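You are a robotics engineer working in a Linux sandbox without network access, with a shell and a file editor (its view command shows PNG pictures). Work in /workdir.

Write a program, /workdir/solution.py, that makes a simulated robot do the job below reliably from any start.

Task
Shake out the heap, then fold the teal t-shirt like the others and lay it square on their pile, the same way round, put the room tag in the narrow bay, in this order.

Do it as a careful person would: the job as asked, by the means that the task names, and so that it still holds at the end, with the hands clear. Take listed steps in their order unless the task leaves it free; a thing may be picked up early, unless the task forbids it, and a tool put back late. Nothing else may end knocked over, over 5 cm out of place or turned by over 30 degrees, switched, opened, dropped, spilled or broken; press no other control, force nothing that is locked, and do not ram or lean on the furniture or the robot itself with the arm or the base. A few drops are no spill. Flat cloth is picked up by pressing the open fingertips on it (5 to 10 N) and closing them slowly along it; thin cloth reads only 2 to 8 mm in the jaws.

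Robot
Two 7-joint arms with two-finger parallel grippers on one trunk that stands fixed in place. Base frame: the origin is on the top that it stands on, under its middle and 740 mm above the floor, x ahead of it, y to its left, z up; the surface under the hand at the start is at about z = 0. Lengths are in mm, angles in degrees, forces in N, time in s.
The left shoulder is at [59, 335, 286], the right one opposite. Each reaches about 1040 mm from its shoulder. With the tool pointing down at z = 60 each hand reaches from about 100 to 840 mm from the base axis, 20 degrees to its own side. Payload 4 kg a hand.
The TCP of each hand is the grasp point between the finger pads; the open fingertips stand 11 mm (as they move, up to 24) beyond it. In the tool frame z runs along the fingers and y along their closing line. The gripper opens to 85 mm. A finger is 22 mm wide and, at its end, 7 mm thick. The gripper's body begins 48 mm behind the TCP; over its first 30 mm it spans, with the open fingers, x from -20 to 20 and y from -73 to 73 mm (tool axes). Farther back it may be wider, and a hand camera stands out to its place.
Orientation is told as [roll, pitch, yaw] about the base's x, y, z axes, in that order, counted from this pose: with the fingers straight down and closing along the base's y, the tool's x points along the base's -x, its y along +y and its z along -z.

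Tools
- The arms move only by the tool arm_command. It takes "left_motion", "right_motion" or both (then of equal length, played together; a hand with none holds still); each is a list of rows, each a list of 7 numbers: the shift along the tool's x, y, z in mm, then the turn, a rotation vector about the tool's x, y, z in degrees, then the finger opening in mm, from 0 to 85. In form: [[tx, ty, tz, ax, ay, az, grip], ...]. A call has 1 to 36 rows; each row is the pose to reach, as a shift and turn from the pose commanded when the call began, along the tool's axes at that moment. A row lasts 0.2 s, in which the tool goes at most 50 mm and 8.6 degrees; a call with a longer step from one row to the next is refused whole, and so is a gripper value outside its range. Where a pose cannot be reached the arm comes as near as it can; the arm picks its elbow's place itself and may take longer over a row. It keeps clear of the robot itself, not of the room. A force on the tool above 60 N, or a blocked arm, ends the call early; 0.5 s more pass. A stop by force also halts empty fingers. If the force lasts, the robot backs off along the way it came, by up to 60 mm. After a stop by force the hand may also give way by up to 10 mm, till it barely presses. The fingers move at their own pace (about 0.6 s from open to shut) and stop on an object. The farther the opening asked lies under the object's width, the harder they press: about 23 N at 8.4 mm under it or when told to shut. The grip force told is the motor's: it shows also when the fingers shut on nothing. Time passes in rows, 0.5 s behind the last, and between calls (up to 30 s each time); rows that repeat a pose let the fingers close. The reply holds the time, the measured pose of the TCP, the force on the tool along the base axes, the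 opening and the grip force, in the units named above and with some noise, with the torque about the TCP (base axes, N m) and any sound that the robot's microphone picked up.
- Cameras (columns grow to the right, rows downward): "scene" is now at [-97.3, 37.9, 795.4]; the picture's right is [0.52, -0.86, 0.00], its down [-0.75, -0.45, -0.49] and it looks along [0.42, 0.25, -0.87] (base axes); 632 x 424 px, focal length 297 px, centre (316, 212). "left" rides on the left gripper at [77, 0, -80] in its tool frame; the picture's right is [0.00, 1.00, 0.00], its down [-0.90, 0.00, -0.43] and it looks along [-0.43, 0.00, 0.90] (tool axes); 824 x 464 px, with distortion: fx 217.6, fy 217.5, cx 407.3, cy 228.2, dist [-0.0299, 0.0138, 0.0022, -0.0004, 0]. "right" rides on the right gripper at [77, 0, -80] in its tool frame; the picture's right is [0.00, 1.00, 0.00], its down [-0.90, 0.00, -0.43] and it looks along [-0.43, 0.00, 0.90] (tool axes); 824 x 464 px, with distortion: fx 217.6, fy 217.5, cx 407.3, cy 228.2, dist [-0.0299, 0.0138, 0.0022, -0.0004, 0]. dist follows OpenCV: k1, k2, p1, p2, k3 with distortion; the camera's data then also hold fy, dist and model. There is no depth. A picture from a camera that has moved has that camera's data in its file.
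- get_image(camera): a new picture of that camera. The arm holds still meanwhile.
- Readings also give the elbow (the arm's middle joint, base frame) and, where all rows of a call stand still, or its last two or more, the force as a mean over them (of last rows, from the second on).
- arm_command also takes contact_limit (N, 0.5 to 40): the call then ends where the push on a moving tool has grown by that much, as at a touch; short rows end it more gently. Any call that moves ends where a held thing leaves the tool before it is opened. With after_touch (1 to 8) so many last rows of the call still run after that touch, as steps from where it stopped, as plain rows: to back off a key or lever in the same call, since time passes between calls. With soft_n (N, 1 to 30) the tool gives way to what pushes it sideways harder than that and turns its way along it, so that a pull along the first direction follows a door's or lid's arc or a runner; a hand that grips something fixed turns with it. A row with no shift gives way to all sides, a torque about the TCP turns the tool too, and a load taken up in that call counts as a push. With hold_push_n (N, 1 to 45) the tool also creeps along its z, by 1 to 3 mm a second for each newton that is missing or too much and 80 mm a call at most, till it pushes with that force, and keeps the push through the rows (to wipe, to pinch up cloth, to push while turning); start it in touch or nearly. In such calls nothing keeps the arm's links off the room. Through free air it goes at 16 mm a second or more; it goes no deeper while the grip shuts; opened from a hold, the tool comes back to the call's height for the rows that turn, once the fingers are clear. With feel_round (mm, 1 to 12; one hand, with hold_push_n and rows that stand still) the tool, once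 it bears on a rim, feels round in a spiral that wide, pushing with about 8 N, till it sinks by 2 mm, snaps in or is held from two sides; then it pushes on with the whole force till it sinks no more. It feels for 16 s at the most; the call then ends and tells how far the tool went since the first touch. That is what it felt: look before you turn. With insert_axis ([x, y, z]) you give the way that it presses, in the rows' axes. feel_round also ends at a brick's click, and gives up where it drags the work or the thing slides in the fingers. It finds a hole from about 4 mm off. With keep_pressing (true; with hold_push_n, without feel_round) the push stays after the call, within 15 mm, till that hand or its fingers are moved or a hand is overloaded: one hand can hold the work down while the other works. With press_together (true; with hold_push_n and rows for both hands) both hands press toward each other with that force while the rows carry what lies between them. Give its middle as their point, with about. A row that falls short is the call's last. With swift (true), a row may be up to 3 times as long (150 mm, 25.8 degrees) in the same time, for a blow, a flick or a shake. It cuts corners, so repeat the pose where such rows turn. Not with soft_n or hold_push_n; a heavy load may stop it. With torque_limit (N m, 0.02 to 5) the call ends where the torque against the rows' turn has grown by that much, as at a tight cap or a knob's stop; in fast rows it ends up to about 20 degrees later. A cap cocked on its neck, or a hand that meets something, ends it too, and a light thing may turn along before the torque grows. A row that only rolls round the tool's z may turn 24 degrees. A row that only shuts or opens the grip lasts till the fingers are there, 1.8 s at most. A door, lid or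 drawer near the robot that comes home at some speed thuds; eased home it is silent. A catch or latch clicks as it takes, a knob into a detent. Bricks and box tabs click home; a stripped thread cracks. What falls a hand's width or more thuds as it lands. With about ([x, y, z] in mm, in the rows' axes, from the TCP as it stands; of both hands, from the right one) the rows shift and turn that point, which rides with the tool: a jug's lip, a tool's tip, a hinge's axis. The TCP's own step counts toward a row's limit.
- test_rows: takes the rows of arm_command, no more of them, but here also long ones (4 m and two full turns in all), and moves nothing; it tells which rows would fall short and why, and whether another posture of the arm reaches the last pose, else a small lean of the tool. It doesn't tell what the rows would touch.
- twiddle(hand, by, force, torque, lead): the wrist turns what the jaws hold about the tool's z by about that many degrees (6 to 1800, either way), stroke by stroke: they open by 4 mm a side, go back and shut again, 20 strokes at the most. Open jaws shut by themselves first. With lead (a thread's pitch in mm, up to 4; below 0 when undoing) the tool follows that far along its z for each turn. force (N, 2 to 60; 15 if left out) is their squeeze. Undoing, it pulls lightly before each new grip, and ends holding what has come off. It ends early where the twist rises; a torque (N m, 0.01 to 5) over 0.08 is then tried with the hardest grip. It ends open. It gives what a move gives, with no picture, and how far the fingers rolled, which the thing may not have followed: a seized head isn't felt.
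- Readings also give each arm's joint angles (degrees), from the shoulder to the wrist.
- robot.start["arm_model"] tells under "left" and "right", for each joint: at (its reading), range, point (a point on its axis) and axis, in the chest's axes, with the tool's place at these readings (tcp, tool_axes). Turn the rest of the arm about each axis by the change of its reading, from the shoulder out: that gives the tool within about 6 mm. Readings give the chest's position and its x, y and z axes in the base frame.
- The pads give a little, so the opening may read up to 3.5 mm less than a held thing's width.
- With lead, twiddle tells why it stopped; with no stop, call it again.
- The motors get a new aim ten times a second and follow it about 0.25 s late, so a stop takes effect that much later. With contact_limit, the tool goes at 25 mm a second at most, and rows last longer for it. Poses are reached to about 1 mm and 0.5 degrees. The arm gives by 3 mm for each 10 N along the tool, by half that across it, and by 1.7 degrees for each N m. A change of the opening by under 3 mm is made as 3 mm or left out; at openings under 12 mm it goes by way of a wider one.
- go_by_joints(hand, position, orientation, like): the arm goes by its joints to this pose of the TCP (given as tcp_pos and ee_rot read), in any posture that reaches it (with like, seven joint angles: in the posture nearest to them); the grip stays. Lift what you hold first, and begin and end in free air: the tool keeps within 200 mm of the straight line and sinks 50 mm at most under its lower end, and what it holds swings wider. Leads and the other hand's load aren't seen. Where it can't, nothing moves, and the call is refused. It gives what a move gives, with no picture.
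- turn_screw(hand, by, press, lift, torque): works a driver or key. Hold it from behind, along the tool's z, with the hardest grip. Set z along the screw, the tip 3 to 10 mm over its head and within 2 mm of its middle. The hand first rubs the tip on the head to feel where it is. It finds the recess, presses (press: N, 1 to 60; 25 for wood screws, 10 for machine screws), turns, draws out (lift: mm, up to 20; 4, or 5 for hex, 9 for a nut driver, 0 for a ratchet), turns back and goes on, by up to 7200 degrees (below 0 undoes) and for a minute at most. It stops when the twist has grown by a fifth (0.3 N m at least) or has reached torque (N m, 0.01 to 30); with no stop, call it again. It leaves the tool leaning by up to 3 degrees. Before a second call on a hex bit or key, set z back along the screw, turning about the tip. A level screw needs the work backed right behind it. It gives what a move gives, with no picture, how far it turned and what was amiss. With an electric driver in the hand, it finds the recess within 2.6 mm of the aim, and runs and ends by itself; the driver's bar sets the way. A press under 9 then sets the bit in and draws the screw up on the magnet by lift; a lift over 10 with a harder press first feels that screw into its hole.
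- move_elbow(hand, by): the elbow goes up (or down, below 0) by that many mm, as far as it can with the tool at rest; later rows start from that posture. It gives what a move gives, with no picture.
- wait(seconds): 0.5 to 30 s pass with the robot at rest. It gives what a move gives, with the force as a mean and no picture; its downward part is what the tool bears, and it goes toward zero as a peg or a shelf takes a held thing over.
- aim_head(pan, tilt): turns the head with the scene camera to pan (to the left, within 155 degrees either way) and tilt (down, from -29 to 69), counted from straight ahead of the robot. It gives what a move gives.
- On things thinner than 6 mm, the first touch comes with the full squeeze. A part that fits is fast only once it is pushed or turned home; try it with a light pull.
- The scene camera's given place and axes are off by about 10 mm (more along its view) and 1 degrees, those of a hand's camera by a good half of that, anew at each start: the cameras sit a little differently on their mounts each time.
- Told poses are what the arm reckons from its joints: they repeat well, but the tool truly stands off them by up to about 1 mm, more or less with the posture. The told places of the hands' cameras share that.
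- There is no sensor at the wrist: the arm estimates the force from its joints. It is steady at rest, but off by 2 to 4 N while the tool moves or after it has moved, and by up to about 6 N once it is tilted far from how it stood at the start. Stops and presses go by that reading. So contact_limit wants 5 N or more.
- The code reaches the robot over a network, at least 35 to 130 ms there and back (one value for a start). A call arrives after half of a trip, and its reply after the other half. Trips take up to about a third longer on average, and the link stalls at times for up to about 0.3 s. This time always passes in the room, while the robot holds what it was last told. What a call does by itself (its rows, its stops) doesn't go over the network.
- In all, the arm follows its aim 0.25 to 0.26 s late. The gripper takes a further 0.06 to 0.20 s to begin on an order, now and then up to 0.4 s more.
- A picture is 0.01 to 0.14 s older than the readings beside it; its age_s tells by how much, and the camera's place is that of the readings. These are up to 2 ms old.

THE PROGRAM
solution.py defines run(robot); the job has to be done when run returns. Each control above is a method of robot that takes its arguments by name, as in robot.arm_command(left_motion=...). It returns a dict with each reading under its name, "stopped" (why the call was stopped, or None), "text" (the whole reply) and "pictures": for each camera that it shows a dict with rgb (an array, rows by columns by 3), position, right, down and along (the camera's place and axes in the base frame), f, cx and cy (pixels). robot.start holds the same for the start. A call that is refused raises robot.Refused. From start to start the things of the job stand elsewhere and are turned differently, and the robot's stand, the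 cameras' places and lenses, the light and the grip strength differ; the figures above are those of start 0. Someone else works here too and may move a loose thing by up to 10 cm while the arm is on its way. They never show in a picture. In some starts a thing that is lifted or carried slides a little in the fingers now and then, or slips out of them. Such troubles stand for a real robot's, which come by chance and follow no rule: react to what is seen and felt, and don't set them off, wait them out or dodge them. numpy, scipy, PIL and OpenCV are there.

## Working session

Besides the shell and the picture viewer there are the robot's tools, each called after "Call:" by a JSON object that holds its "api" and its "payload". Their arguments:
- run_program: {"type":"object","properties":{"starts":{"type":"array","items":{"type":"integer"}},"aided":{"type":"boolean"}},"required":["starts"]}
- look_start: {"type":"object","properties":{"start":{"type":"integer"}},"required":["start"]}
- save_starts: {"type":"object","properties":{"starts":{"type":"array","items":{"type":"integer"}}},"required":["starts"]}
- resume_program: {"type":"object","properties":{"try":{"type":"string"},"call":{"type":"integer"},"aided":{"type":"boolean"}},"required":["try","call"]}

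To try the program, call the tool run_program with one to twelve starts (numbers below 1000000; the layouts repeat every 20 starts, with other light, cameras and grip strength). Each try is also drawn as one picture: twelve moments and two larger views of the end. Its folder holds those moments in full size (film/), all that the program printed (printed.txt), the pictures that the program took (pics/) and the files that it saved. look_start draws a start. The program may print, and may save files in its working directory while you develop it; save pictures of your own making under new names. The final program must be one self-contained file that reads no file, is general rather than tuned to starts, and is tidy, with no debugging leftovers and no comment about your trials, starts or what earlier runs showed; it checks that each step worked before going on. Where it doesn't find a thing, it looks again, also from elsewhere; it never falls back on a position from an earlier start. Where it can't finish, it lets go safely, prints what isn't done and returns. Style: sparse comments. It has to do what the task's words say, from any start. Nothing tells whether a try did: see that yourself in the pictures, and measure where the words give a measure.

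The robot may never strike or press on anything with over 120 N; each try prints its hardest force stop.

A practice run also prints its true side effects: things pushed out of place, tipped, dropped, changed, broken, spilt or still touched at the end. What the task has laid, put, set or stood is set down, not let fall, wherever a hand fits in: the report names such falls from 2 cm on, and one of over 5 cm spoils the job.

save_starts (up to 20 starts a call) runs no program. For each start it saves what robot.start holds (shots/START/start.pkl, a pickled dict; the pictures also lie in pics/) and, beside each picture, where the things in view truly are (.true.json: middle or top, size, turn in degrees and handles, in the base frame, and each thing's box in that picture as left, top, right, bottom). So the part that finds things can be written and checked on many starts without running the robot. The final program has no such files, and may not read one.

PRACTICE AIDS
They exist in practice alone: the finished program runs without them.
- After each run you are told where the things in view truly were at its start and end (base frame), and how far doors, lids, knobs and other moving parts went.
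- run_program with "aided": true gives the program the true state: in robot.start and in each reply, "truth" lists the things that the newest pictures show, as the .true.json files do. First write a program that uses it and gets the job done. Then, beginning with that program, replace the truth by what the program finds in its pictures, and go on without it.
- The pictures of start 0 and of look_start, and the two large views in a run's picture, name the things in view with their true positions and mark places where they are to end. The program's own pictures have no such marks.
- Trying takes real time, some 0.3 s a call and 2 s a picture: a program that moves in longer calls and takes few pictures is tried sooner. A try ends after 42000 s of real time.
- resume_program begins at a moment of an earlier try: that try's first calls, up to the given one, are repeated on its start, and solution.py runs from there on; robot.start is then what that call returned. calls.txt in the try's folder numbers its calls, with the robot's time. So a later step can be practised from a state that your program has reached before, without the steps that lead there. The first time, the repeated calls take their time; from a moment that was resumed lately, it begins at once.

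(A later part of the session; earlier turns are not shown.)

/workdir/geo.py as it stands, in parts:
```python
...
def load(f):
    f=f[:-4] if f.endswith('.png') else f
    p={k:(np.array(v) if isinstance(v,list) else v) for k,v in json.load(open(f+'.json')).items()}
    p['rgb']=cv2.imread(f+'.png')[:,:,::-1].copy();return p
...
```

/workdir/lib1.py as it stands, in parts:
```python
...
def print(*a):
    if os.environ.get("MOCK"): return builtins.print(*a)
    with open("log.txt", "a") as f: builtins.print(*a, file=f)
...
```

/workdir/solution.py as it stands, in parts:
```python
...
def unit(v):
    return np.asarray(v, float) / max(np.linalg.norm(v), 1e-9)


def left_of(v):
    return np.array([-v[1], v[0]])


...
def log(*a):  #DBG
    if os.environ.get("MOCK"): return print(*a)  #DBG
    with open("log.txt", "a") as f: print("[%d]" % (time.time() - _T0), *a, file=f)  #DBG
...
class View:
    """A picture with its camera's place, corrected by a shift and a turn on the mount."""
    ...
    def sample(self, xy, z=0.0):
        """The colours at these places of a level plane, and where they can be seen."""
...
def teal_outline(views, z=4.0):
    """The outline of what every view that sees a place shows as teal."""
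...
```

View /workdir/view/a.png

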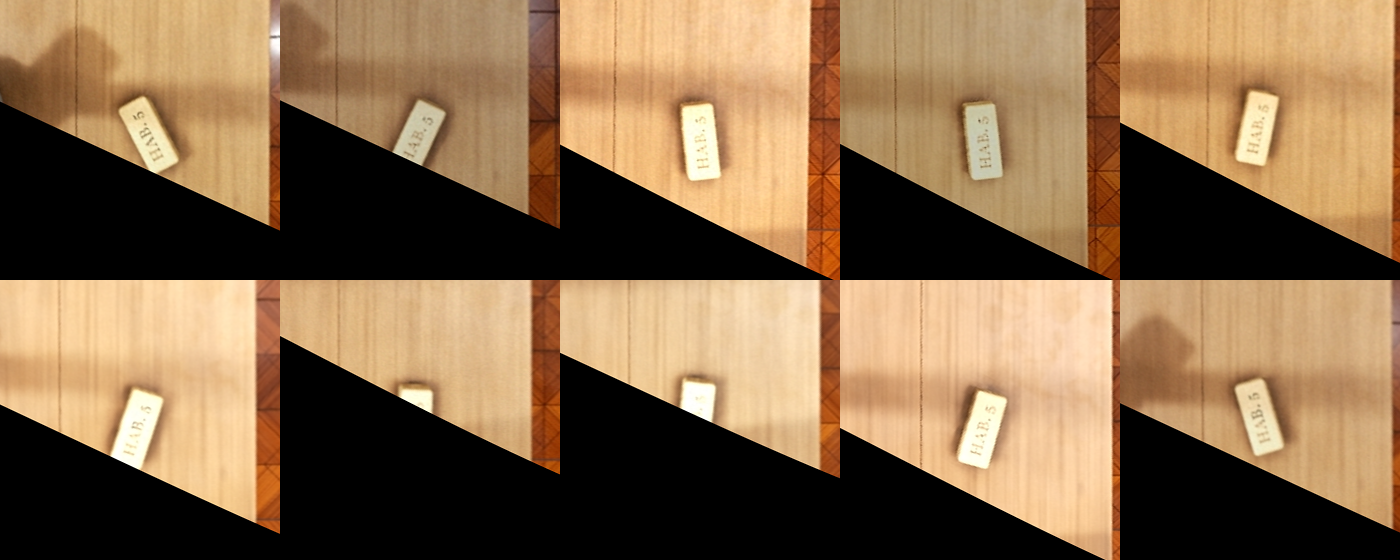

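```bash
cd /workdir; cat > offl.py <<'EOF'
"""Offline access to a run's pictures as calibrated views."""
import os,re,glob,numpy as np,geo,importlib.util
os.environ.setdefault('MOCK','/tmp')
def module(path='solution.py'):
    spec=importlib.util.spec_from_file_location('s',path);S=importlib.util.module_from_spec(spec);spec.loader.exec_module(S);return S
def views(S,run):
    m=re.findall(r'CALIB \d+ \S+ (\[\[.*\]\])',open(run+'/log.txt').read()) if os.path.exists(run+'/log.txt') else []
    M=dict(zip(('left','right','scene'),np.array(eval(m[-1])) if m else np.zeros((3,6))))
    out=[]
    for f in sorted(glob.glob(run+'/pics/*.png')):
        c=f[:-4].split('_')[-1];v=S.View(c,geo.load(f),M[c]);v.name=f.split('/')[-1][:-4];out.append(v)
    return out
EOF
python3 - <<'EOF'
import offl,numpy as np,cv2,re
S=offl.module();ims=[];curves=[]
for n in (3,11,18,4,8,12):
    run=f'runs/008_start{n}';V=offl.views(S,run);L=[l for l in open(run+'/log.txt') if 'TRUTH' in l];V=V[3:]
    for k in (8,12):
        if k==12 and n not in(11,8): continue
        o=S.teal_outline(V[k:k+2]);N=np.array(eval(re.search(r'(\[\[.*?\]\])',L[k]).group(1))[4][:2],float)
        i=np.argmin(np.linalg.norm(o-N,axis=1));c=o[(i+np.arange(-45,46))%len(o)];t=S.unit(c[45-14]-c[45+14]);d=S.left_of(t)
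        curves.append(np.c_[(c-o[i])@t,(c-o[i])@d]);print(n,k,V[k].name,(o[i]-N).round())
        X,Y=np.meshgrid(np.arange(-90,90,.75),np.arange(40,-90,-.75));xy=o[i]+X[...,None]*t+Y[...,None]*d
        ims.append(np.vstack([V[k+j].sample(xy,3)[0] for j in(0,1)])[:,:,::-1])
C=np.array(curves);np.set_printoptions(linewidth=200,suppress=True)
for s in range(0,46,3): print(s*3,C[:,45+s].mean(0).round(),C[:,45+s].std(0).round(),C[:,45-s].mean(0).round(),C[:,45-s].std(0).round())
cv2.imwrite('view/a.png',np.vstack([np.hstack(ims[:4]),np.hstack(ims[4:])]))
EOF
```

```text
3 8 031_left [ 1. -0.]
11 8 033_left [ 1. -0.]
11 12 049_left [-1. -0.]
18 8 032_left [ 2. -1.]
4 8 031_left [1. 1.]
8 8 033_left [4. 0.]
8 12 048_left [-1. -1.]
12 8 033_left [ 2. -1.]
0 [0. 0.] [0. 0.] [0. 0.] [0. 0.]
9 [-9.  0.] [0. 1.] [ 9. -0.] [0. 0.]
18 [-18.   1.] [0. 0.] [18.  1.] [0. 1.]
27 [-27.   3.] [0. 1.] [26.  3.] [0. 1.]
36 [-35.   5.] [0. 1.] [35.  5.] [0. 1.]
45 [-43.   9.] [0. 2.] [43.  9.] [0. 2.]
54 [-51.  13.] [1. 2.] [51. 11.] [1. 4.]
63 [-59.  10.] [1. 4.] [58.  6.] [1. 4.]
72 [-65.   4.] [1. 4.] [65.  1.] [1. 4.]
81 [-73.  -1.] [1. 3.] [73. -3.] [1. 4.]
90 [-81.  -5.] [1. 2.] [80. -8.] [1. 5.]
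99 [-89.  -8.] [2. 2.] [ 88. -12.] [1. 5.]
108 [-97. -12.] [2. 1.] [ 96. -16.] [2. 6.]
117 [-106.  -15.] [2. 1.] [104. -21.] [2. 6.]
126 [-114.  -18.] [2. 2.] [112. -24.] [3. 6.]
135 [-122.  -22.] [2. 2.] [120. -28.] [3. 7.]
```

View /workdir/view/a.png

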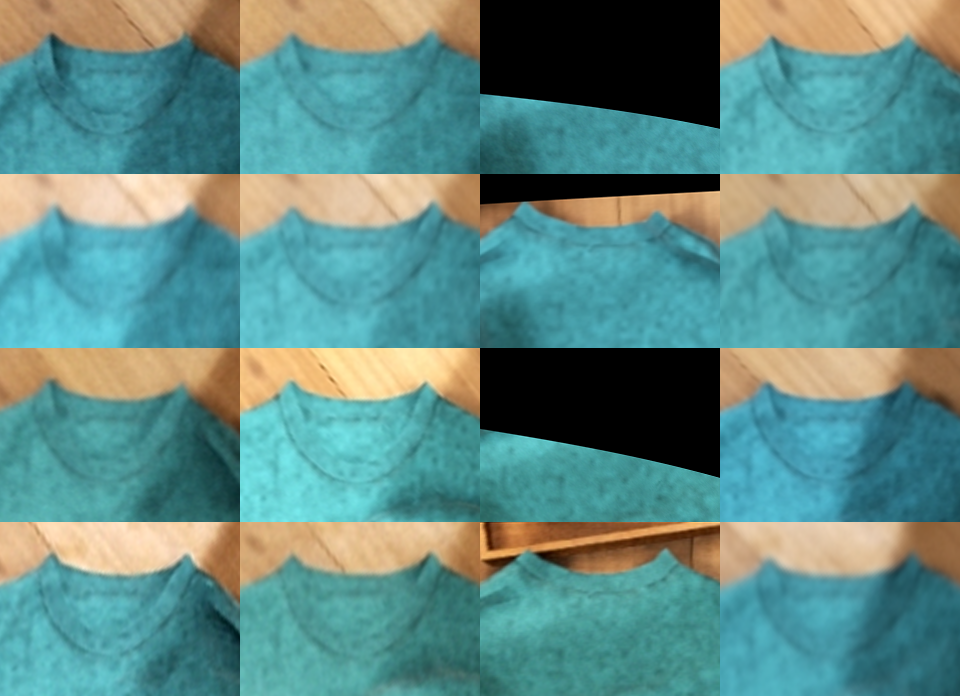

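```bash
cd /workdir; ls; ls src exp runs; wc -l src/*.py exp/*.py *.py; cat src/motion.py
```

```text
calib_test.py
exp
geo.py
ikfit.py
kin.py
lib0.py
lib1.py
lst.py
mock0.py
mock1.py
mont.py
msheet.py
offl.py
pics
qshow.py
record.py
runs
sheet.py
shots
solution.py
src
start0
trymock.py
view
exp:
e1.py
e2.py
e3.py
e4.py
e5.py

runs:
002_start1
003_start0
003_start11
003_start13
003_start14
003_start16
003_start17
003_start2
003_start4
003_start6
003_start8
004_start12
004_start16
004_start4
004_start6
004_start7
004_start8
005_start12
005_start16
005_start4
005_start6
005_start7
005_start8
006_start11
006_start12
006_start18
006_start3
006_start4
006_start8
007_start11
007_start12
007_start18
007_start3
007_start4
007_start8
008_start11
008_start12
008_start18
008_start3
008_start4
008_start8

src:
debug.py
motion.py
vision.py
    12 src/debug.py
   162 src/motion.py
   186 src/vision.py
    15 exp/e1.py
     9 exp/e2.py
    58 exp/e3.py
   218 exp/e4.py
    45 exp/e5.py
    72 calib_test.py
    27 geo.py
    27 ikfit.py
    40 kin.py
    77 lib0.py
   127 lib1.py
     9 lst.py
    39 mock0.py
   171 mock1.py
    11 mont.py
    13 msheet.py
    12 offl.py
     8 qshow.py
    13 record.py
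    14 sheet.py
   578 solution.py
    12 trymock.py
  1955 total
import itertools

import cv2
import numpy as np
from scipy.optimize import least_squares
from scipy.spatial.transform import Rotation

HANDS = ("left", "right")
SHOULDER = {"left": np.array([60.0, 330.0, 286.0]), "right": np.array([60.0, -330.0, 286.0])}
UPPER_ARM, FOREARM, WRIST_TO_TCP = 421.0, 314.0, 310.0
STEEPEST = 78.0  # an upright upper arm lets the shoulder flip
TOOL_DOWN = np.diag([-1.0, 1.0, -1.0])
YAW, GRIP, LEAN = 3, 4, slice(5, 7)  # a pose is x, y, z, yaw, opening, lean of the fingers (2)


def heading(v):
    return float(np.degrees(np.arctan2(v[1], v[0])))


def direction(angle):
    return np.array([np.cos(np.radians(angle)), np.sin(np.radians(angle))])


def wrap(angle, period=360.0):
    return (angle + period / 2) % period - period / 2


def unit(v):
    return np.asarray(v, float) / max(np.linalg.norm(v), 1e-9)


def left_of(v):
    return np.array([-v[1], v[0]])


def tool_axes(yaw, lean):
    tilt = Rotation.from_rotvec([lean[1], -lean[0], 0.0], degrees=True)
    return (tilt * Rotation.from_euler("z", yaw, degrees=True)).as_matrix() @ TOOL_DOWN


def tip_depth(opening, lean=(0.0, 0.0)):
    """How far the fingertips stand below the TCP."""
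    tilt = np.radians(np.hypot(*lean))
    length = np.sqrt(57.15 ** 2 - (opening / 2 - 5.2) ** 2) - 32.9
    return length * np.cos(tilt) + 11.0 * np.sin(tilt)


def posture(hand, xyz, lean):
    """Shoulder to wrist, the upper arm's slope and the wrist's bend, with the elbow up."""
    tilt = np.radians(np.hypot(*lean))
    fingers = np.r_[np.sin(tilt) * unit(lean), -np.cos(tilt)]
    wrist = np.asarray(xyz, float) - WRIST_TO_TCP * fingers - SHOULDER[hand]
    span = np.linalg.norm(wrist)
    inner = np.arccos(np.clip((FOREARM ** 2 + span ** 2 - UPPER_ARM ** 2) / (2 * FOREARM * span), -1, 1))
    slope = np.arcsin(wrist[2] / span) - inner
    forearm = np.r_[np.cos(slope) * unit(wrist[:2]), np.sin(slope)]
    bend = np.degrees(np.arccos(np.clip(forearm @ fingers, -1, 1)))
    upper = np.degrees(np.arcsin(wrist[2] / span) + np.arcsin(np.sin(inner) * FOREARM / UPPER_ARM))
    return span, upper, bend


def strain(hand, xyz, lean):
    """By how much a pose lies outside the arm's easy range; 0 inside it."""
    span, upper, bend = posture(hand, xyz, lean)
    return max(span - 712, 275 - span, 4 * (bend - 106), 4 * (upper - STEEPEST), 0.0)


def easy_lean(hand, xyz, along=None):
    """The least lean, in or out along one line, that brings a place within reach."""
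    line = unit(np.asarray(xyz[:2]) - SHOULDER[hand][:2]) if along is None else along
    tilts = sorted(range(-40, 71, 2) if along is None else range(-40, 41, 2), key=abs)
    return line * min(tilts, key=lambda t: strain(hand, xyz, line * t))


def wrist_twist(hand, xy, yaw):
    return yaw + 180 - heading(np.asarray(xy[:2]) - SHOULDER[hand][:2])


def easy_yaw(hand, yaw, stops, period=180):
    """The equivalent yaw that twists the wrist least over the stops (place, turn since the first)."""
    options = [wrap(yaw, period) + period * k for k in range(-3, 2)]
    return min(options, key=lambda y: max(abs(wrist_twist(hand, xy, y + turn)) for xy, turn in stops))


class Arms:
    def __init__(self, robot):
        self.robot = robot
        self.reading = robot.start
        self.pose = {h: np.r_[0, 0, 0, self.reading[h + "_ee_rot"][2], self.width(h), 0, 0] for h in HANDS}
        self.take(robot.start)

    def take(self, reply):
        self.reading = reply
        for h in HANDS:
            axes = self.axes(h)
            lean = unit(axes[:2, 2]) * np.degrees(np.arccos(np.clip(-axes[2, 2], -1, 1)))
            roll = tool_axes(0, lean).T @ axes
            self.pose[h][:3] = reply[h + "_tcp_pos"]
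            self.pose[h][YAW] += wrap(-heading(roll[:2, 0]) - self.pose[h][YAW])
            self.pose[h][LEAN] = lean

    def axes(self, hand):
        return Rotation.from_euler("xyz", self.reading[hand + "_ee_rot"], degrees=True).as_matrix() @ TOOL_DOWN

    def width(self, hand):
        return float(self.reading[hand + "_width"])

    def xy(self, hand):
        return self.pose[hand][:2].copy()

    def aim(self, hand, xy=None, z=None, yaw=None, grip=None, lean=None):
        """A pose; what is left out stays as it is, but the lean is chosen for reach."""
        now = self.pose[hand]
        xyz = np.r_[now[:2] if xy is None else xy, now[2] if z is None else z]
        return np.r_[xyz, now[YAW] if yaw is None else yaw, now[GRIP] if grip is None else grip,
                     easy_lean(hand, xyz) if lean is None else lean]

    def raise_elbows(self, hands=HANDS):
        for h in hands:
            upper = posture(h, self.pose[h][:3], self.pose[h][LEAN])[1]
            sag = SHOULDER[h][2] + UPPER_ARM * np.sin(np.radians(upper)) - self.reading[h + "_elbow"][2]
            if sag > 22:
                self.take(self.robot.move_elbow(hand=h, by=float(sag)))
                log("ELBOW", h, round(sag), self.reading["t"], self.reading[h + "_joint angles"])  #DBG

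    def go(self, paths, pace=48.0, **options):
        """Lead the hands together through their poses, at most pace mm a row."""
        paths = {h: np.vstack([self.pose[h], p]) for h, p in paths.items()}
        count = max(len(p) for p in paths.values())
        paths = {h: np.vstack([p] + [p[-1]] * (count - len(p))) for h, p in paths.items()}
        swift = pace > 49
        turn = 20.0 if swift else 8.0
        rows = {h: [] for h in paths}
        for i in range(1, count):
            steps = {h: p[i] - p[i - 1] for h, p in paths.items()}
            parts = max(max(np.linalg.norm(d[:3]) / pace, np.hypot(abs(d[YAW]) + 0.35 * np.hypot(*d[LEAN]), np.hypot(*d[LEAN])) / turn)
                        for d in steps.values())
            parts = max(1, int(np.ceil(parts)))
            for h, d in steps.items():
                rows[h] += [paths[h][i - 1] + d * k / parts for k in range(1, parts + 1)]
        if swift:
            options["swift"] = True
        for first in range(0, len(rows[h]), 36):
            if not self.play({h: r[first:first + 36] for h, r in rows.items()}, **options):
                return False
        return True

    def play(self, rows, **options):
        call = {}
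        for h, poses in rows.items():
            axes, origin = self.axes(h), self.pose[h][:3]
            call[h + "_motion"] = [
                np.r_[axes.T @ (p[:3] - origin),
                      Rotation.from_matrix(axes.T @ tool_axes(p[YAW], p[LEAN])).as_rotvec(degrees=True),
                      np.clip(p[GRIP], 0, 85)].tolist() for p in poses]
        reply = self.robot.arm_command(**call, **options)
        for h, poses in rows.items():
            self.pose[h][YAW:LEAN.start] = poses[-1][YAW:LEAN.start]
        self.take(reply)
        miss = max(np.linalg.norm(self.pose[h][:3] - poses[-1][:3]) for h, poses in rows.items())
        log("MOVE", len(poses), options or "", "t=%.1f" % reply["t"], "miss %.0f" % miss, *["%s %s w %.1f F %s" % (h[0], np.round(self.pose[h][[0, 1, 2, 3, 5, 6]]).astype(int).tolist(), self.width(h), str(reply[h + "_contact_force"]) + " q" + str(np.round(reply[h + "_joint angles"]).astype(int).tolist()).replace(" ", "")) for h in rows], ("\nTEXT " + str(reply["stopped"]) + " | " + reply["text"].replace("\n", " | ")) if reply["stopped"] or miss > 15 else "")  #DBG
        return not reply["stopped"] and miss < 20
```

```bash
cd /workdir; cat src/debug.py src/vision.py
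```

```text
import os, time, pickle  #DBG
_T0 = time.time()  #DBG
def log(*a):  #DBG
    if os.environ.get("MOCK"): return print(*a)  #DBG
    with open("log.txt", "a") as f: print("[%d]" % (time.time() - _T0), *a, file=f)  #DBG
_N = [0]  #DBG
def snap(name, im, marks=(), lines=()):  #DBG
    im = np.ascontiguousarray(im[:, :, ::-1])  #DBG
    for l in lines: cv2.polylines(im, [np.round(to_cells(l)).astype(np.int32)], True, (0, 0, 255), 1)  #DBG
    for m in marks: cv2.circle(im, tuple(np.round(to_cells(m)).astype(int).tolist()), 2, (0, 255, 255), -1)  #DBG
    _N[0] += 1  #DBG
    cv2.imwrite(os.environ.get("MOCK", ".") + "/s%02d_%s.jpg" % (_N[0], name), im)  #DBG


CELL, MAP_ORIGIN, MAP_SIZE = 1.5, np.array([-150.0, -600.0]), (800, 1050)
MAP_XY = MAP_ORIGIN + CELL * np.stack(np.meshgrid(*map(np.arange, MAP_SIZE), indexing="ij"), -1)


def to_cells(xy):
    """Base x, y as OpenCV's column, row of the map."""
    return ((np.asarray(xy, float) - MAP_ORIGIN) / CELL)[..., ::-1]


def to_base(cells):
    return MAP_ORIGIN + CELL * np.asarray(cells, float)[..., ::-1]


def disc(radius):
    size = 2 * int(round(radius / CELL)) + 1
    return cv2.getStructuringElement(cv2.MORPH_ELLIPSE, (size, size))


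class View:
    """A picture with its camera's place, corrected by a shift and a turn on the mount."""

    def __init__(self, camera, picture, mount=np.zeros(6)):
        self.camera, self.picture = camera, picture
        told = np.array([picture["right"], picture["down"], picture["along"]], float).T
        self.position = np.asarray(picture["position"], float) + told @ mount[:3]
        self.axes = told @ Rotation.from_rotvec(mount[3:], degrees=True).as_matrix()
        self.focal = np.array([picture["f"], picture.get("fy", picture["f"])])
        self.centre = np.array([picture["cx"], picture["cy"]])

    def rays(self, xy, z=0.0):
        local = (xy - self.position[:2]) @ self.axes[:2] + (z - self.position[2]) * self.axes[2]
        return local / np.maximum(local[..., 2:], 1.0)

    def meet(self, rays, z=0.0):
        d = rays @ self.axes.T
        return self.position[:2] + d[..., :2] * (z - self.position[2]) / d[..., 2:]

    def sample(self, xy, z=0.0):
        """The colours at these places of a level plane, and where they can be seen."""
        rays = self.rays(xy, z).astype(np.float32)
        x, y = np.clip(rays[..., 0], -3, 3), np.clip(rays[..., 1], -3, 3)
        k1, k2, p1, p2, k3 = map(float, self.picture.get("dist", np.zeros(5)))
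        r2 = x * x + y * y
        gain = 1 + r2 * (k1 + r2 * (k2 + r2 * k3))
        u = np.float32(self.centre[0] + self.focal[0] * (x * gain + 2 * p1 * x * y + p2 * (r2 + 2 * x * x)))
        v = np.float32(self.centre[1] + self.focal[1] * (y * gain + p1 * (r2 + 2 * y * y) + 2 * p2 * x * y))
        rgb = np.ascontiguousarray(self.picture["rgb"], np.uint8)
        seen = (u > 1) & (u < rgb.shape[1] - 2) & (v > 1) & (v < rgb.shape[0] - 2)
        if self.camera != "scene":
            seen &= y < 0.2  # the fingers fill the rest
        return cv2.remap(rgb, u, v, cv2.INTER_CUBIC), seen

    def top(self, z=0.0):
        return self.sample(MAP_XY, z)


def chroma(rgb):
    f = cv2.GaussianBlur(rgb.astype(np.float32), (0, 0), 1.0) + 4
    return np.log(f[..., 0] / f[..., 1]), np.log(f[..., 1] / f[..., 2]), f[..., 1]


def wood_mask(rgb, seen):
    red, yellow, light = chroma(rgb)
    warm = seen & (red > 0.05) & (red < 0.55) & (yellow > 0.1) & (yellow < 0.8) & (light > 60)
    if not warm.any():
        return warm.astype(np.uint8)
    wood = seen & (abs(red - np.median(red[warm])) < 0.12) & (abs(yellow - np.median(yellow[warm])) < 0.2)
    return cv2.morphologyEx(wood.astype(np.uint8), cv2.MORPH_CLOSE, disc(5))


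def teal_mask(rgb):
    f = cv2.GaussianBlur(rgb.astype(np.float32), (0, 0), 0.7)
    r, g, b = f[..., 0], f[..., 1], f[..., 2]
    teal = ((g + b) / 2 - r) / (r + g + b + 20)
    core = (teal > 0.1) & (b > 0.72 * g) & (g > 0.68 * b)
    core = cv2.morphologyEx(core.astype(np.uint8), cv2.MORPH_OPEN, disc(1.5))
    return (cv2.dilate(core, disc(4.5)) > 0) & (teal > 0.02)


def outline_of(mask, least=0.0):
    """The largest patch's outline, anticlockwise, a point every 3 mm."""
    contours = cv2.findContours(mask.astype(np.uint8), cv2.RETR_EXTERNAL, cv2.CHAIN_APPROX_NONE)[0]
    if not contours or max(map(cv2.contourArea, contours)) * CELL ** 2 <= least:
        return None
    points = to_base(max(contours, key=cv2.contourArea)[:, 0])
    if cv2.contourArea(points.astype(np.float32), True) < 0:
        points = points[::-1]
    points = sum(np.roll(points, k, 0) for k in range(-1, 2)) / 3
    points = np.vstack([points, points[:1]])
    run = np.r_[0, np.cumsum(np.linalg.norm(np.diff(points, axis=0), axis=1))]
    at = np.linspace(0, run[-1], int(run[-1] / 3), endpoint=False)
    return np.stack([np.interp(at, run, points[:, k]) for k in (0, 1)], 1)


def area_of(outline):
    return cv2.contourArea(outline.astype(np.float32))


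def middle_of(outline):
    m = cv2.moments(outline.astype(np.float32))
    return np.array([m["m10"], m["m01"]]) / m["m00"]


def inward_at(outline, i, reach=7):
    return left_of(unit(outline[(i + reach) % len(outline)] - outline[i - reach]))


def grain_of(view):
    rgb, seen = view.top()
    seen &= np.linalg.norm(MAP_XY - view.position[:2], axis=-1) < 1.3 * view.position[2]
    light = np.log(chroma(rgb)[2])
    return light - cv2.GaussianBlur(light, (0, 0), 6), cv2.erode(wood_mask(rgb, seen), np.ones((45, 45)))


def match_grain(a, b, half=20, search=16):
    """Pairs of places at which two maps show the same marks in the wood."""
    rim = half + search
    both = np.pad((a[1] & b[1])[rim + 1:-rim - 1, rim + 1:-rim - 1], rim + 1)
    marks = cv2.goodFeaturesToTrack(a[0], 50, 0.02, 22, mask=both, blockSize=15)
    pairs = []
    for c, r in [] if marks is None else marks.reshape(-1, 2).astype(int):
        score = cv2.matchTemplate(b[0][r - rim:r + rim + 1, c - rim:c + rim + 1],
                                  a[0][r - half:r + half + 1, c - half:c + half + 1], cv2.TM_CCOEFF_NORMED)
        i, j = np.unravel_index(score.argmax(), score.shape)
        best = score[i, j]
        if best < 0.6 or not (0 < i < 2 * search and 0 < j < 2 * search):
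            continue
        fine = [(hi - lo) / (4 * best - 2 * hi - 2 * lo + 1e-9)
                for lo, hi in ((score[i - 1, j], score[i + 1, j]), (score[i, j - 1], score[i, j + 1]))]
        score[max(i - 4, 0):i + 5, max(j - 4, 0):j + 5] = -1
        if best - score.max() > 0.06:
            pairs.append([MAP_XY[r, c], MAP_XY[r, c] + CELL * (np.array([i, j]) + fine - search)])
    return np.array(pairs).reshape(-1, 2, 2)


class Eyes:
    CAMERAS = ("left", "right", "scene")

    def __init__(self, robot):
        self.robot = robot
        self.mount = {c: np.zeros(6) for c in self.CAMERAS}

    def view(self, camera, picture=None):
        if picture is None:
            reply = self.robot.get_image(camera=camera)
            picture = reply["pictures"][camera]
            for t in reply.get("truth", []):  #DBG
                if "teal" in t["name"]: self.truth = t; log("TRUTH", camera, np.array(t["own_corners"] + [t["neck"]]).astype(int).tolist(), t["lies_open"], t["top_z"], t["corners"])  #DBG
        return View(camera, picture, self.mount[camera])

    def calibrate(self, views):
        """Find how the cameras sit on their mounts, so that all views agree on the table's grain."""
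        spread = np.array([8, 8, 8, 0.8, 0.8, 0.8])
        for loss in ("soft_l1", "cauchy"):
            grains = [grain_of(v) for v in views]
            ties = []
            for i, j in itertools.combinations(range(len(views)), 2):
                pairs = match_grain(grains[i], grains[j])
                if len(pairs):
                    ties.append((i, j, views[i].rays(pairs[:, 0]), views[j].rays(pairs[:, 1])))

            def misfit(x):
                mount = dict(zip(self.CAMERAS, x.reshape(3, 6)))
                moved = [View(v.camera, v.picture, mount[v.camera]) for v in views]
                gaps = [(moved[i].meet(a) - moved[j].meet(b)).ravel() for i, j, a, b in ties]
                return np.concatenate(gaps + [(x.reshape(3, 6) / spread).ravel()])

            fit = least_squares(misfit, np.ravel([self.mount[c] for c in self.CAMERAS]), loss=loss)
            self.mount = dict(zip(self.CAMERAS, fit.x.reshape(3, 6)))
            views = [self.view(v.camera, v.picture) for v in views]
        log("CALIB", len(fit.fun) // 2, np.median(abs(fit.fun)).round(2), fit.x.reshape(3, 6).round(2).tolist())  #DBG
        return views


def teal_outline(views, z=4.0):
    """The outline of what every view that sees a place shows as teal."""
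    teal, bare = np.zeros(MAP_SIZE, bool), np.zeros(MAP_SIZE, bool)
    for view in views:
        rgb, seen = view.top(z)
        mask = teal_mask(rgb)
        red, yellow, _ = chroma(rgb)
        teal |= seen & mask
        bare |= seen & ~mask & (red > 0.02) & (yellow > 0.1)
    return outline_of(cv2.morphologyEx((teal & ~bare).astype(np.uint8), cv2.MORPH_OPEN, disc(3)), 3000)
```

```bash
cd /workdir; cat exp/e4.py
```

```text
def uv(u, v):
    return np.array([u - v, u + v]) / 2 ** 0.5


def pinch(arms, grasps, z=0.0):
    """grasps: hand -> (place of the finger that stays, way to the other finger, opening, yaw, lean)."""
    start = {}
    for h, (xy, way, opening, yaw, lean) in grasps.items():
        centre = xy + way * opening / 2
        lean = easy_lean(h, np.r_[centre, 25], direction(yaw)) if lean is None else lean
        tilt = np.radians(np.hypot(*lean))
        start[h] = arms.aim(h, centre - unit(lean) * (22 * np.sin(tilt) - 11 * (1 - np.cos(tilt))), z + tip_depth(opening, lean) + 4, yaw, opening, lean)
    up = np.r_[0, 0, 1, 0, 0, 0, 0]
    for attempt in range(3):
        ok = arms.go({h: [p + 90 * up] for h, p in start.items()}, pace=90)
        arms.raise_elbows(start)
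        if ok: break
    arms.go({h: [p + 15 * up, p] for h, p in start.items()})
    rows = {}
    for h, (xy, way, opening, yaw, lean) in grasps.items():
        p = start[h].copy(); p[2] = arms.pose[h][2]
        rows[h] = [p] * 3 + [p + np.r_[-way * opening / 2 * f, 0, 0, -opening * f, 0, 0] for f in (0.25, 0.5, 0.75, 1, 1.02)]
    arms.play(rows, hold_push_n=7)


def let_go(arms, ways, opening=36, press=False):
    paths = {}
    for h, way in ways.items():
        p = arms.pose[h].copy()
        dz = tip_depth(opening) - tip_depth(0) if press else 0
        q = p + np.r_[way * opening / 2, dz, 0, opening - p[GRIP], 0, 0]
        paths[h] = [(p + q) / 2, q, q + [0, 0, 1, 0, 0, 0, 0], q + [0, 0, 20, 0, 0, 0, 0], q + [0, 0, 66, 0, 0, 0, 0]]
    arms.go(paths)


def shake(poses):
    return [poses + [0, 0, dz, 0, 0, 0, 0] for dz in (0, -70, -70, 0, 0, -70, -70, 0, 0)]


def survey(arms, eyes, centre, axis, name, z=4.0, height=370):
    d = direction(axis)
    at = {"left": centre + 20 * d + 130 * left_of(d), "right": centre + 20 * d - 130 * left_of(d)}
    goal = {h: arms.aim(h, at[h], height, easy_yaw(h, axis + 180, [(at[h], 0)], 360)) for h in HANDS}
    rise = {h: arms.aim(h, z=max(arms.pose[h][2], 160), lean=arms.pose[h][LEAN] if posture(h, np.r_[arms.xy(h), 170], arms.pose[h][LEAN])[0] < 712 else None) for h in HANDS}
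    if not arms.go({h: [rise[h], goal[h]] for h in HANDS}, pace=100):
        arms.go({h: [goal[h]] for h in HANDS})
    arms.raise_elbows()
    views = [eyes.view(h) for h in HANDS]
    outline = teal_outline(views, z)
    snap(name, views[0].top(z)[0], lines=[outline])
    snap(name + "R", views[1].top(z)[0])
    return outline


def lay(arms, end, axis, half, length, yaws, z_end, hang=None):
    d, n = direction(axis), left_of(direction(axis))
    paths = {}
    for h, side in (("left", 1), ("right", -1)):
        def at(back, z):
            return arms.aim(h, end - back * d + side * half * n, z, yaws[h])
        top = at(length - 110, length + 90)
        first = arms.aim(h, z=220, lean=arms.pose[h][LEAN])
        first[:2] += 0.3 * (top[:2] - first[:2])
        paths[h] = [first] + shake(top) + [at(length + 45, length + 60), at(length + 45, length + 30)]
    arms.go(paths, pace=80)
    arms.raise_elbows()
    paths = {}
    for h, side in (("left", 1), ("right", -1)):
        paths[h] = [at(length - 15, length - 10), at(length * 0.6, length * 0.5 + 10), at(length * 0.3, length * 0.2 + 20), at(45, 50), at(0, z_end + 4), at(0, z_end)]
    return arms.go(paths)


VAR = {(417, 468): (125, "along", "out", "hem", "fold"), (384, 495): (125, "across", "on", "collar", "fold"), (427, 460): (110, "along", "on", "hem", "fold"),
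       (398, 484): (150, "along", "out", "hem", "open"), (433, 535): (125, "across", "out", "collar", "fold"), (492, 527): (150, "across", "on", "hem", "fold")}


def run(robot):
    arms, eyes = Arms(robot), Eyes(robot)
    half, smode, side_mode, half_mode, carry_mode = VAR[tuple(int(round(x)) for x in robot.start["left_tcp_pos"][:2])]
    log("VARIANT", half, smode, side_mode, half_mode, carry_mode)
    T = {t["name"]: t for t in robot.start["truth"]}
    bay = T["narrow bay"]; pile_axis = bay["yaw"] + 90.7
    pile = np.array(bay["top"][:2]) + 153 * direction(pile_axis)
    views = [eyes.view(c, p) for c, p in robot.start["pictures"].items()]
    for l, r in (((450, 330, 330, -90), (380, -80, 300, -70)), ((400, 200, 260, -180), (380, -100, 330, -160)), ((430, 200, 330, -270), (380, -120, 280, -250))):
        arms.go({h: [arms.aim(h, p[:2], p[2], p[3])] for h, p in (("left", l), ("right", r))}, pace=100)
        views += [eyes.view(h) for h in HANDS]
    views = eyes.calibrate(views)
    c = middle_of(teal_outline([v for v in views if v.camera == "left"]))
    arms.go({"left": [arms.aim("left", c + [30, 0], 250, -180)], "right": [arms.aim("right", (420, -300), 300, -135)]}, pace=100)
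    arms.raise_elbows()
    v = eyes.view("left")
    heap = teal_outline([v, views[2] if views[2].camera == "left" else views[1]])
    c = middle_of(heap)
    long = np.linalg.eigh(np.cov(heap.T))[1][:, 1]; long *= np.sign(long @ c)
    far = heap[(heap - c) @ long > ((heap - c) @ long).max() - 25].mean(0)
    i = np.argmin(np.linalg.norm(heap - far, axis=1)); inward = inward_at(heap, i, 10)
    p = heap[i] + 13 * inward
    snap("heap", v.top(4)[0], [p], [heap])
    yaw = easy_yaw("left", heading(inward), [(p, 0)], 360)
    pinch(arms, {"left": (p - 25 * left_of(inward), left_of(inward), 50, yaw, None)}, 3)
    A, B = uv(190, -290), uv(540, 60)
    top = arms.aim("left", (400, 200), 570, yaw)
    dyaw = yaw + 0
    arms.go({"left": [arms.aim("left", p + 60 * inward, 250), arms.aim("left", p + 130 * inward - [0, 40], 480)] + shake(top) + [arms.aim("left", A, 500)]}, pace=80)
    ryaw = -180
    arms.go({"left": [arms.aim("left", A + 0.12 * (B - A), 440), arms.aim("left", A + 0.6 * (B - A), 190), arms.aim("left", B, 55)],
             "right": [arms.aim("right", (420, -300), 300), arms.aim("right", (400, -220), 280, -120), arms.aim("right", A + [0, 30], 230, -90)]}, pace=60)
    v = eyes.view("right"); strip = teal_outline([v])
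    hand = arms.xy("left"); i = np.argmax(np.linalg.norm(strip - hand, axis=1)); inward = unit(hand - strip[i])
    p = strip[i] + 13 * inward; span = np.hypot(np.linalg.norm(p - hand), 30)
    snap("strip", v.top(4)[0], [p], [strip]); log("span", span)
    pinch(arms, {"right": (p - 20 * left_of(inward), left_of(inward), 40, easy_yaw("right", heading(inward), [(p, 0)], 360) if False else wrap(heading(inward)) - 180, None)}, 2)
    turn = wrap(135 - heading(hand - p))
    lay(arms, uv(500, -225), 45, 0.485 * span, 300, {h: arms.pose[h][YAW] + (turn if h == "right" else -45) for h in HANDS}, 30)
    let_go(arms, {h: np.zeros(2) for h in HANDS}, 50)
    centre, axis = uv(305, -200), 45
    o = survey(arms, eyes, centre, axis, "diag")

    N = np.array(eyes.truth["neck"][:2], float)
    i0 = np.argmin(np.linalg.norm(o - N, axis=1)); idx = {}
    for h, step in (("left", -1), ("right", 1)):
        i = i0
        while np.linalg.norm(o[i % len(o)] - o[i0]) < half: i += step
        idx[h] = i % len(o)
    if (o[idx["left"]] - o[idx["right"]])[1] < 0: idx = {"left": idx["right"], "right": idx["left"]}
    line = unit(o[idx["left"]] - o[idx["right"]]); turn = wrap(axis + 90 - heading(line))
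    end = uv(505, -205); n = left_of(direction(axis)); grasps = {}
    for h, side in (("left", 1), ("right", -1)):
        inward = inward_at(o, idx[h])
        if smode == "along":
            way = side * line; xy = o[idx[h]] + 13 * inward - 18 * way
        else:
            way = -unit(left_of(line) * np.sign(left_of(line) @ inward)); xy = o[idx[h]] - 27 * way
        yaw = easy_yaw(h, heading(way) - 90, [(xy, 0), (end + side * half * n, turn), (uv(80, -205) + side * half * n, turn)])
        grasps[h] = (xy, way, 36, yaw, None)
    snap("shoulders", eyes.view("left").top(4)[0], [g[0] for g in grasps.values()] + [N], [o])
    pinch(arms, grasps, 1)
    gap = np.linalg.norm(arms.xy("left") - arms.xy("right"))
    lay(arms, end, axis, gap / 2, 380, {h: arms.pose[h][YAW] + turn for h in HANDS}, 26 if smode == "along" else 29)
    eyes.view("scene")
    let_go(arms, {"left": n, "right": -n} if smode == "along" else {h: direction(axis) for h in HANDS}, 36, smode == "along")
    o = survey(arms, eyes, centre, axis, "flat")
    pickle.dump((o, eyes.truth), open(os.environ.get("MOCK", ".") + "/flat.pkl", "wb"))

    K = np.array(eyes.truth["own_corners"], float)[:, :2]; N = np.array(eyes.truth["neck"][:2], float)
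    d = unit(N - K[:2].mean(0)); n = left_of(d); axis = heading(d)
    y = (o - N) @ d; top, bottom = y.max(), y.min()
    low = o[(y > bottom + 40) & (y < bottom + 150)]; x = (low - N) @ n
    mid = (np.median(x[x > 0]) + np.median(x[x < 0])) / 2
    O = N + top * d + mid / 2 * n
    log("length", top - bottom, "width", np.median(x[x > 0]) - np.median(x[x < 0]), "axis", axis, "mid", mid)
    if not (330 < top - bottom < 480) or abs(axis - 45) > 30: return
    depth, opening = (27, 38) if side_mode == "out" else (34, 28)
    for side in (-1, 1):
        x, y = side * (o - O) @ n, (o - O) @ d
        hem_y = y[x > min(110, x.max() - 30)].min() + 22
        hem_x = x[abs(y - hem_y) < 12].max()
        k = np.argmax(np.where(y > -260, x, 0))
        pts = {"right": (hem_x - depth, hem_y), "left": (x[k] - depth - 5, y[k] + 5)}
        way = side * n
        grasps = {}
        for h, (px, py) in pts.items():
            xy = O + px * way + py * d
            grasps[h] = (xy, way, opening, easy_yaw(h, axis + 180, [(xy, 0)], 360), -15 * d if h == "right" and side == 1 else None)
        log("side", side, pts)
        pinch(arms, grasps, 1)
        paths = {}
        for h, (px, py) in pts.items():
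            p = arms.pose[h].copy(); r = px - 93 - 2
            paths[h] = [p + np.r_[-way * r * (1 - np.cos(a)), 0.75 * r * np.sin(a) + 8 * min(1, a), 0, 0, 0, 0] for a in np.radians([20, 45, 70, 95, 120, 145, 165, 180])]
        arms.go(paths)
        let_go(arms, {h: -way for h in HANDS}, 36)
        o = survey(arms, eyes, centre, axis, "side%d" % side, 6)
    x, y = (o - O) @ n, (o - O) @ d
    log("strip x", [(int(a), x[abs(y - a) < 10].min().round(), x[abs(y - a) < 10].max().round()) for a in np.linspace(y.min() + 15, -40, 6)], "y", y.min(), y.max())
    crease = y.max() - 229
    grasps, rad = {}, {}
    for h, side in (("left", 1), ("right", -1)):
        near = abs(x - side * 66) < 10
        way = -d if half_mode == "hem" else d
        py = y[near].min() + depth if half_mode == "hem" else y[near].max() - depth
        xy = O + side * 66 * n + py * d
        rad[h] = abs(py - crease) - 5
        grasps[h] = (xy, way, opening, easy_yaw(h, axis + 90, [(xy, 0)], 360), -side * n * (6 if h == "left" else 18))
    pinch(arms, grasps, 3)
    paths = {}
    for h in HANDS:
        p = arms.pose[h].copy(); r = rad[h]
        paths[h] = [p + np.r_[-way * r * (1 - np.cos(a)), 0.7 * r * np.sin(a) + 14 * min(1, a), 0, 0, 0, 0] for a in np.radians([15, 35, 55, 75, 95, 115, 135, 152, 167, 180])]
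    arms.go(paths)
    let_go(arms, {h: -way for h in HANDS}, 36)
    o = survey(arms, eyes, O - (115 if half_mode == "hem" else 330) * d, axis, "half", 10, 300)
    x, y = (o - O) @ n, (o - O) @ d
    log("package x", x.min(), x.max(), "y", y.min(), y.max())
    mx = (np.percentile(x, 8) + np.percentile(x, 92)) / 2
    if carry_mode == "open": way = d
    edge = (y[abs(x - mx) < 15] * (way @ d)).max() * (way @ d)
    depth, opening = (30, 42) if carry_mode == "fold" else (50, 60)
    xy = O + mx * n + edge * d - depth * way
    turn = wrap(pile_axis - axis - 180) if carry_mode == "fold" else wrap(pile_axis - axis)
    yaw = easy_yaw("left", axis + 90, [(xy, 0), (pile, turn)])
    arms.go({"right": [arms.aim("right", (420, -300), 300)]}, pace=100)
    pinch(arms, {"left": (xy, way, opening, yaw, None)}, 6)
    e = direction(pile_axis) * (1 if carry_mode == "fold" else -1)
    goal = pile - (114 - 18) * e
    p0 = arms.xy("left")
    arms.go({"left": [arms.aim("left", p0 - 25 * way, 90), arms.aim("left", p0 - 90 * way, 200), arms.aim("left", p0 - 150 * way, 310, yaw + turn / 3), arms.aim("left", goal + 270 * e, 320, yaw + turn)]}, pace=60)
    eyes.view("right"); eyes.view("scene")
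    arms.go({"left": [arms.aim("left", goal + b * e, z) for b, z in ((255, 275), (200, 235), (130, 170), (60, 115), (20, 92), (0, 84))]}, pace=40)
    let_go(arms, {"left": -e}, 42)
    arms.go({"left": [arms.aim("left", z=200), arms.aim("left", pile + [-10, 0], 260)]}, pace=100)
    v = eyes.view("left"); o = teal_outline([v], 60); e = direction(pile_axis)
    snap("final", v.top(60)[0], lines=[o, np.array([pile + a * 114.5 * e + b * 94.5 * left_of(e) for a, b in ((1, 1), (1, -1), (-1, -1), (-1, 1))])])
    eyes.view("right")
    log("final", ((o - pile) @ e).min(), ((o - pile) @ e).max(), ((o - pile) @ left_of(e)).min(), ((o - pile) @ left_of(e)).max())
```

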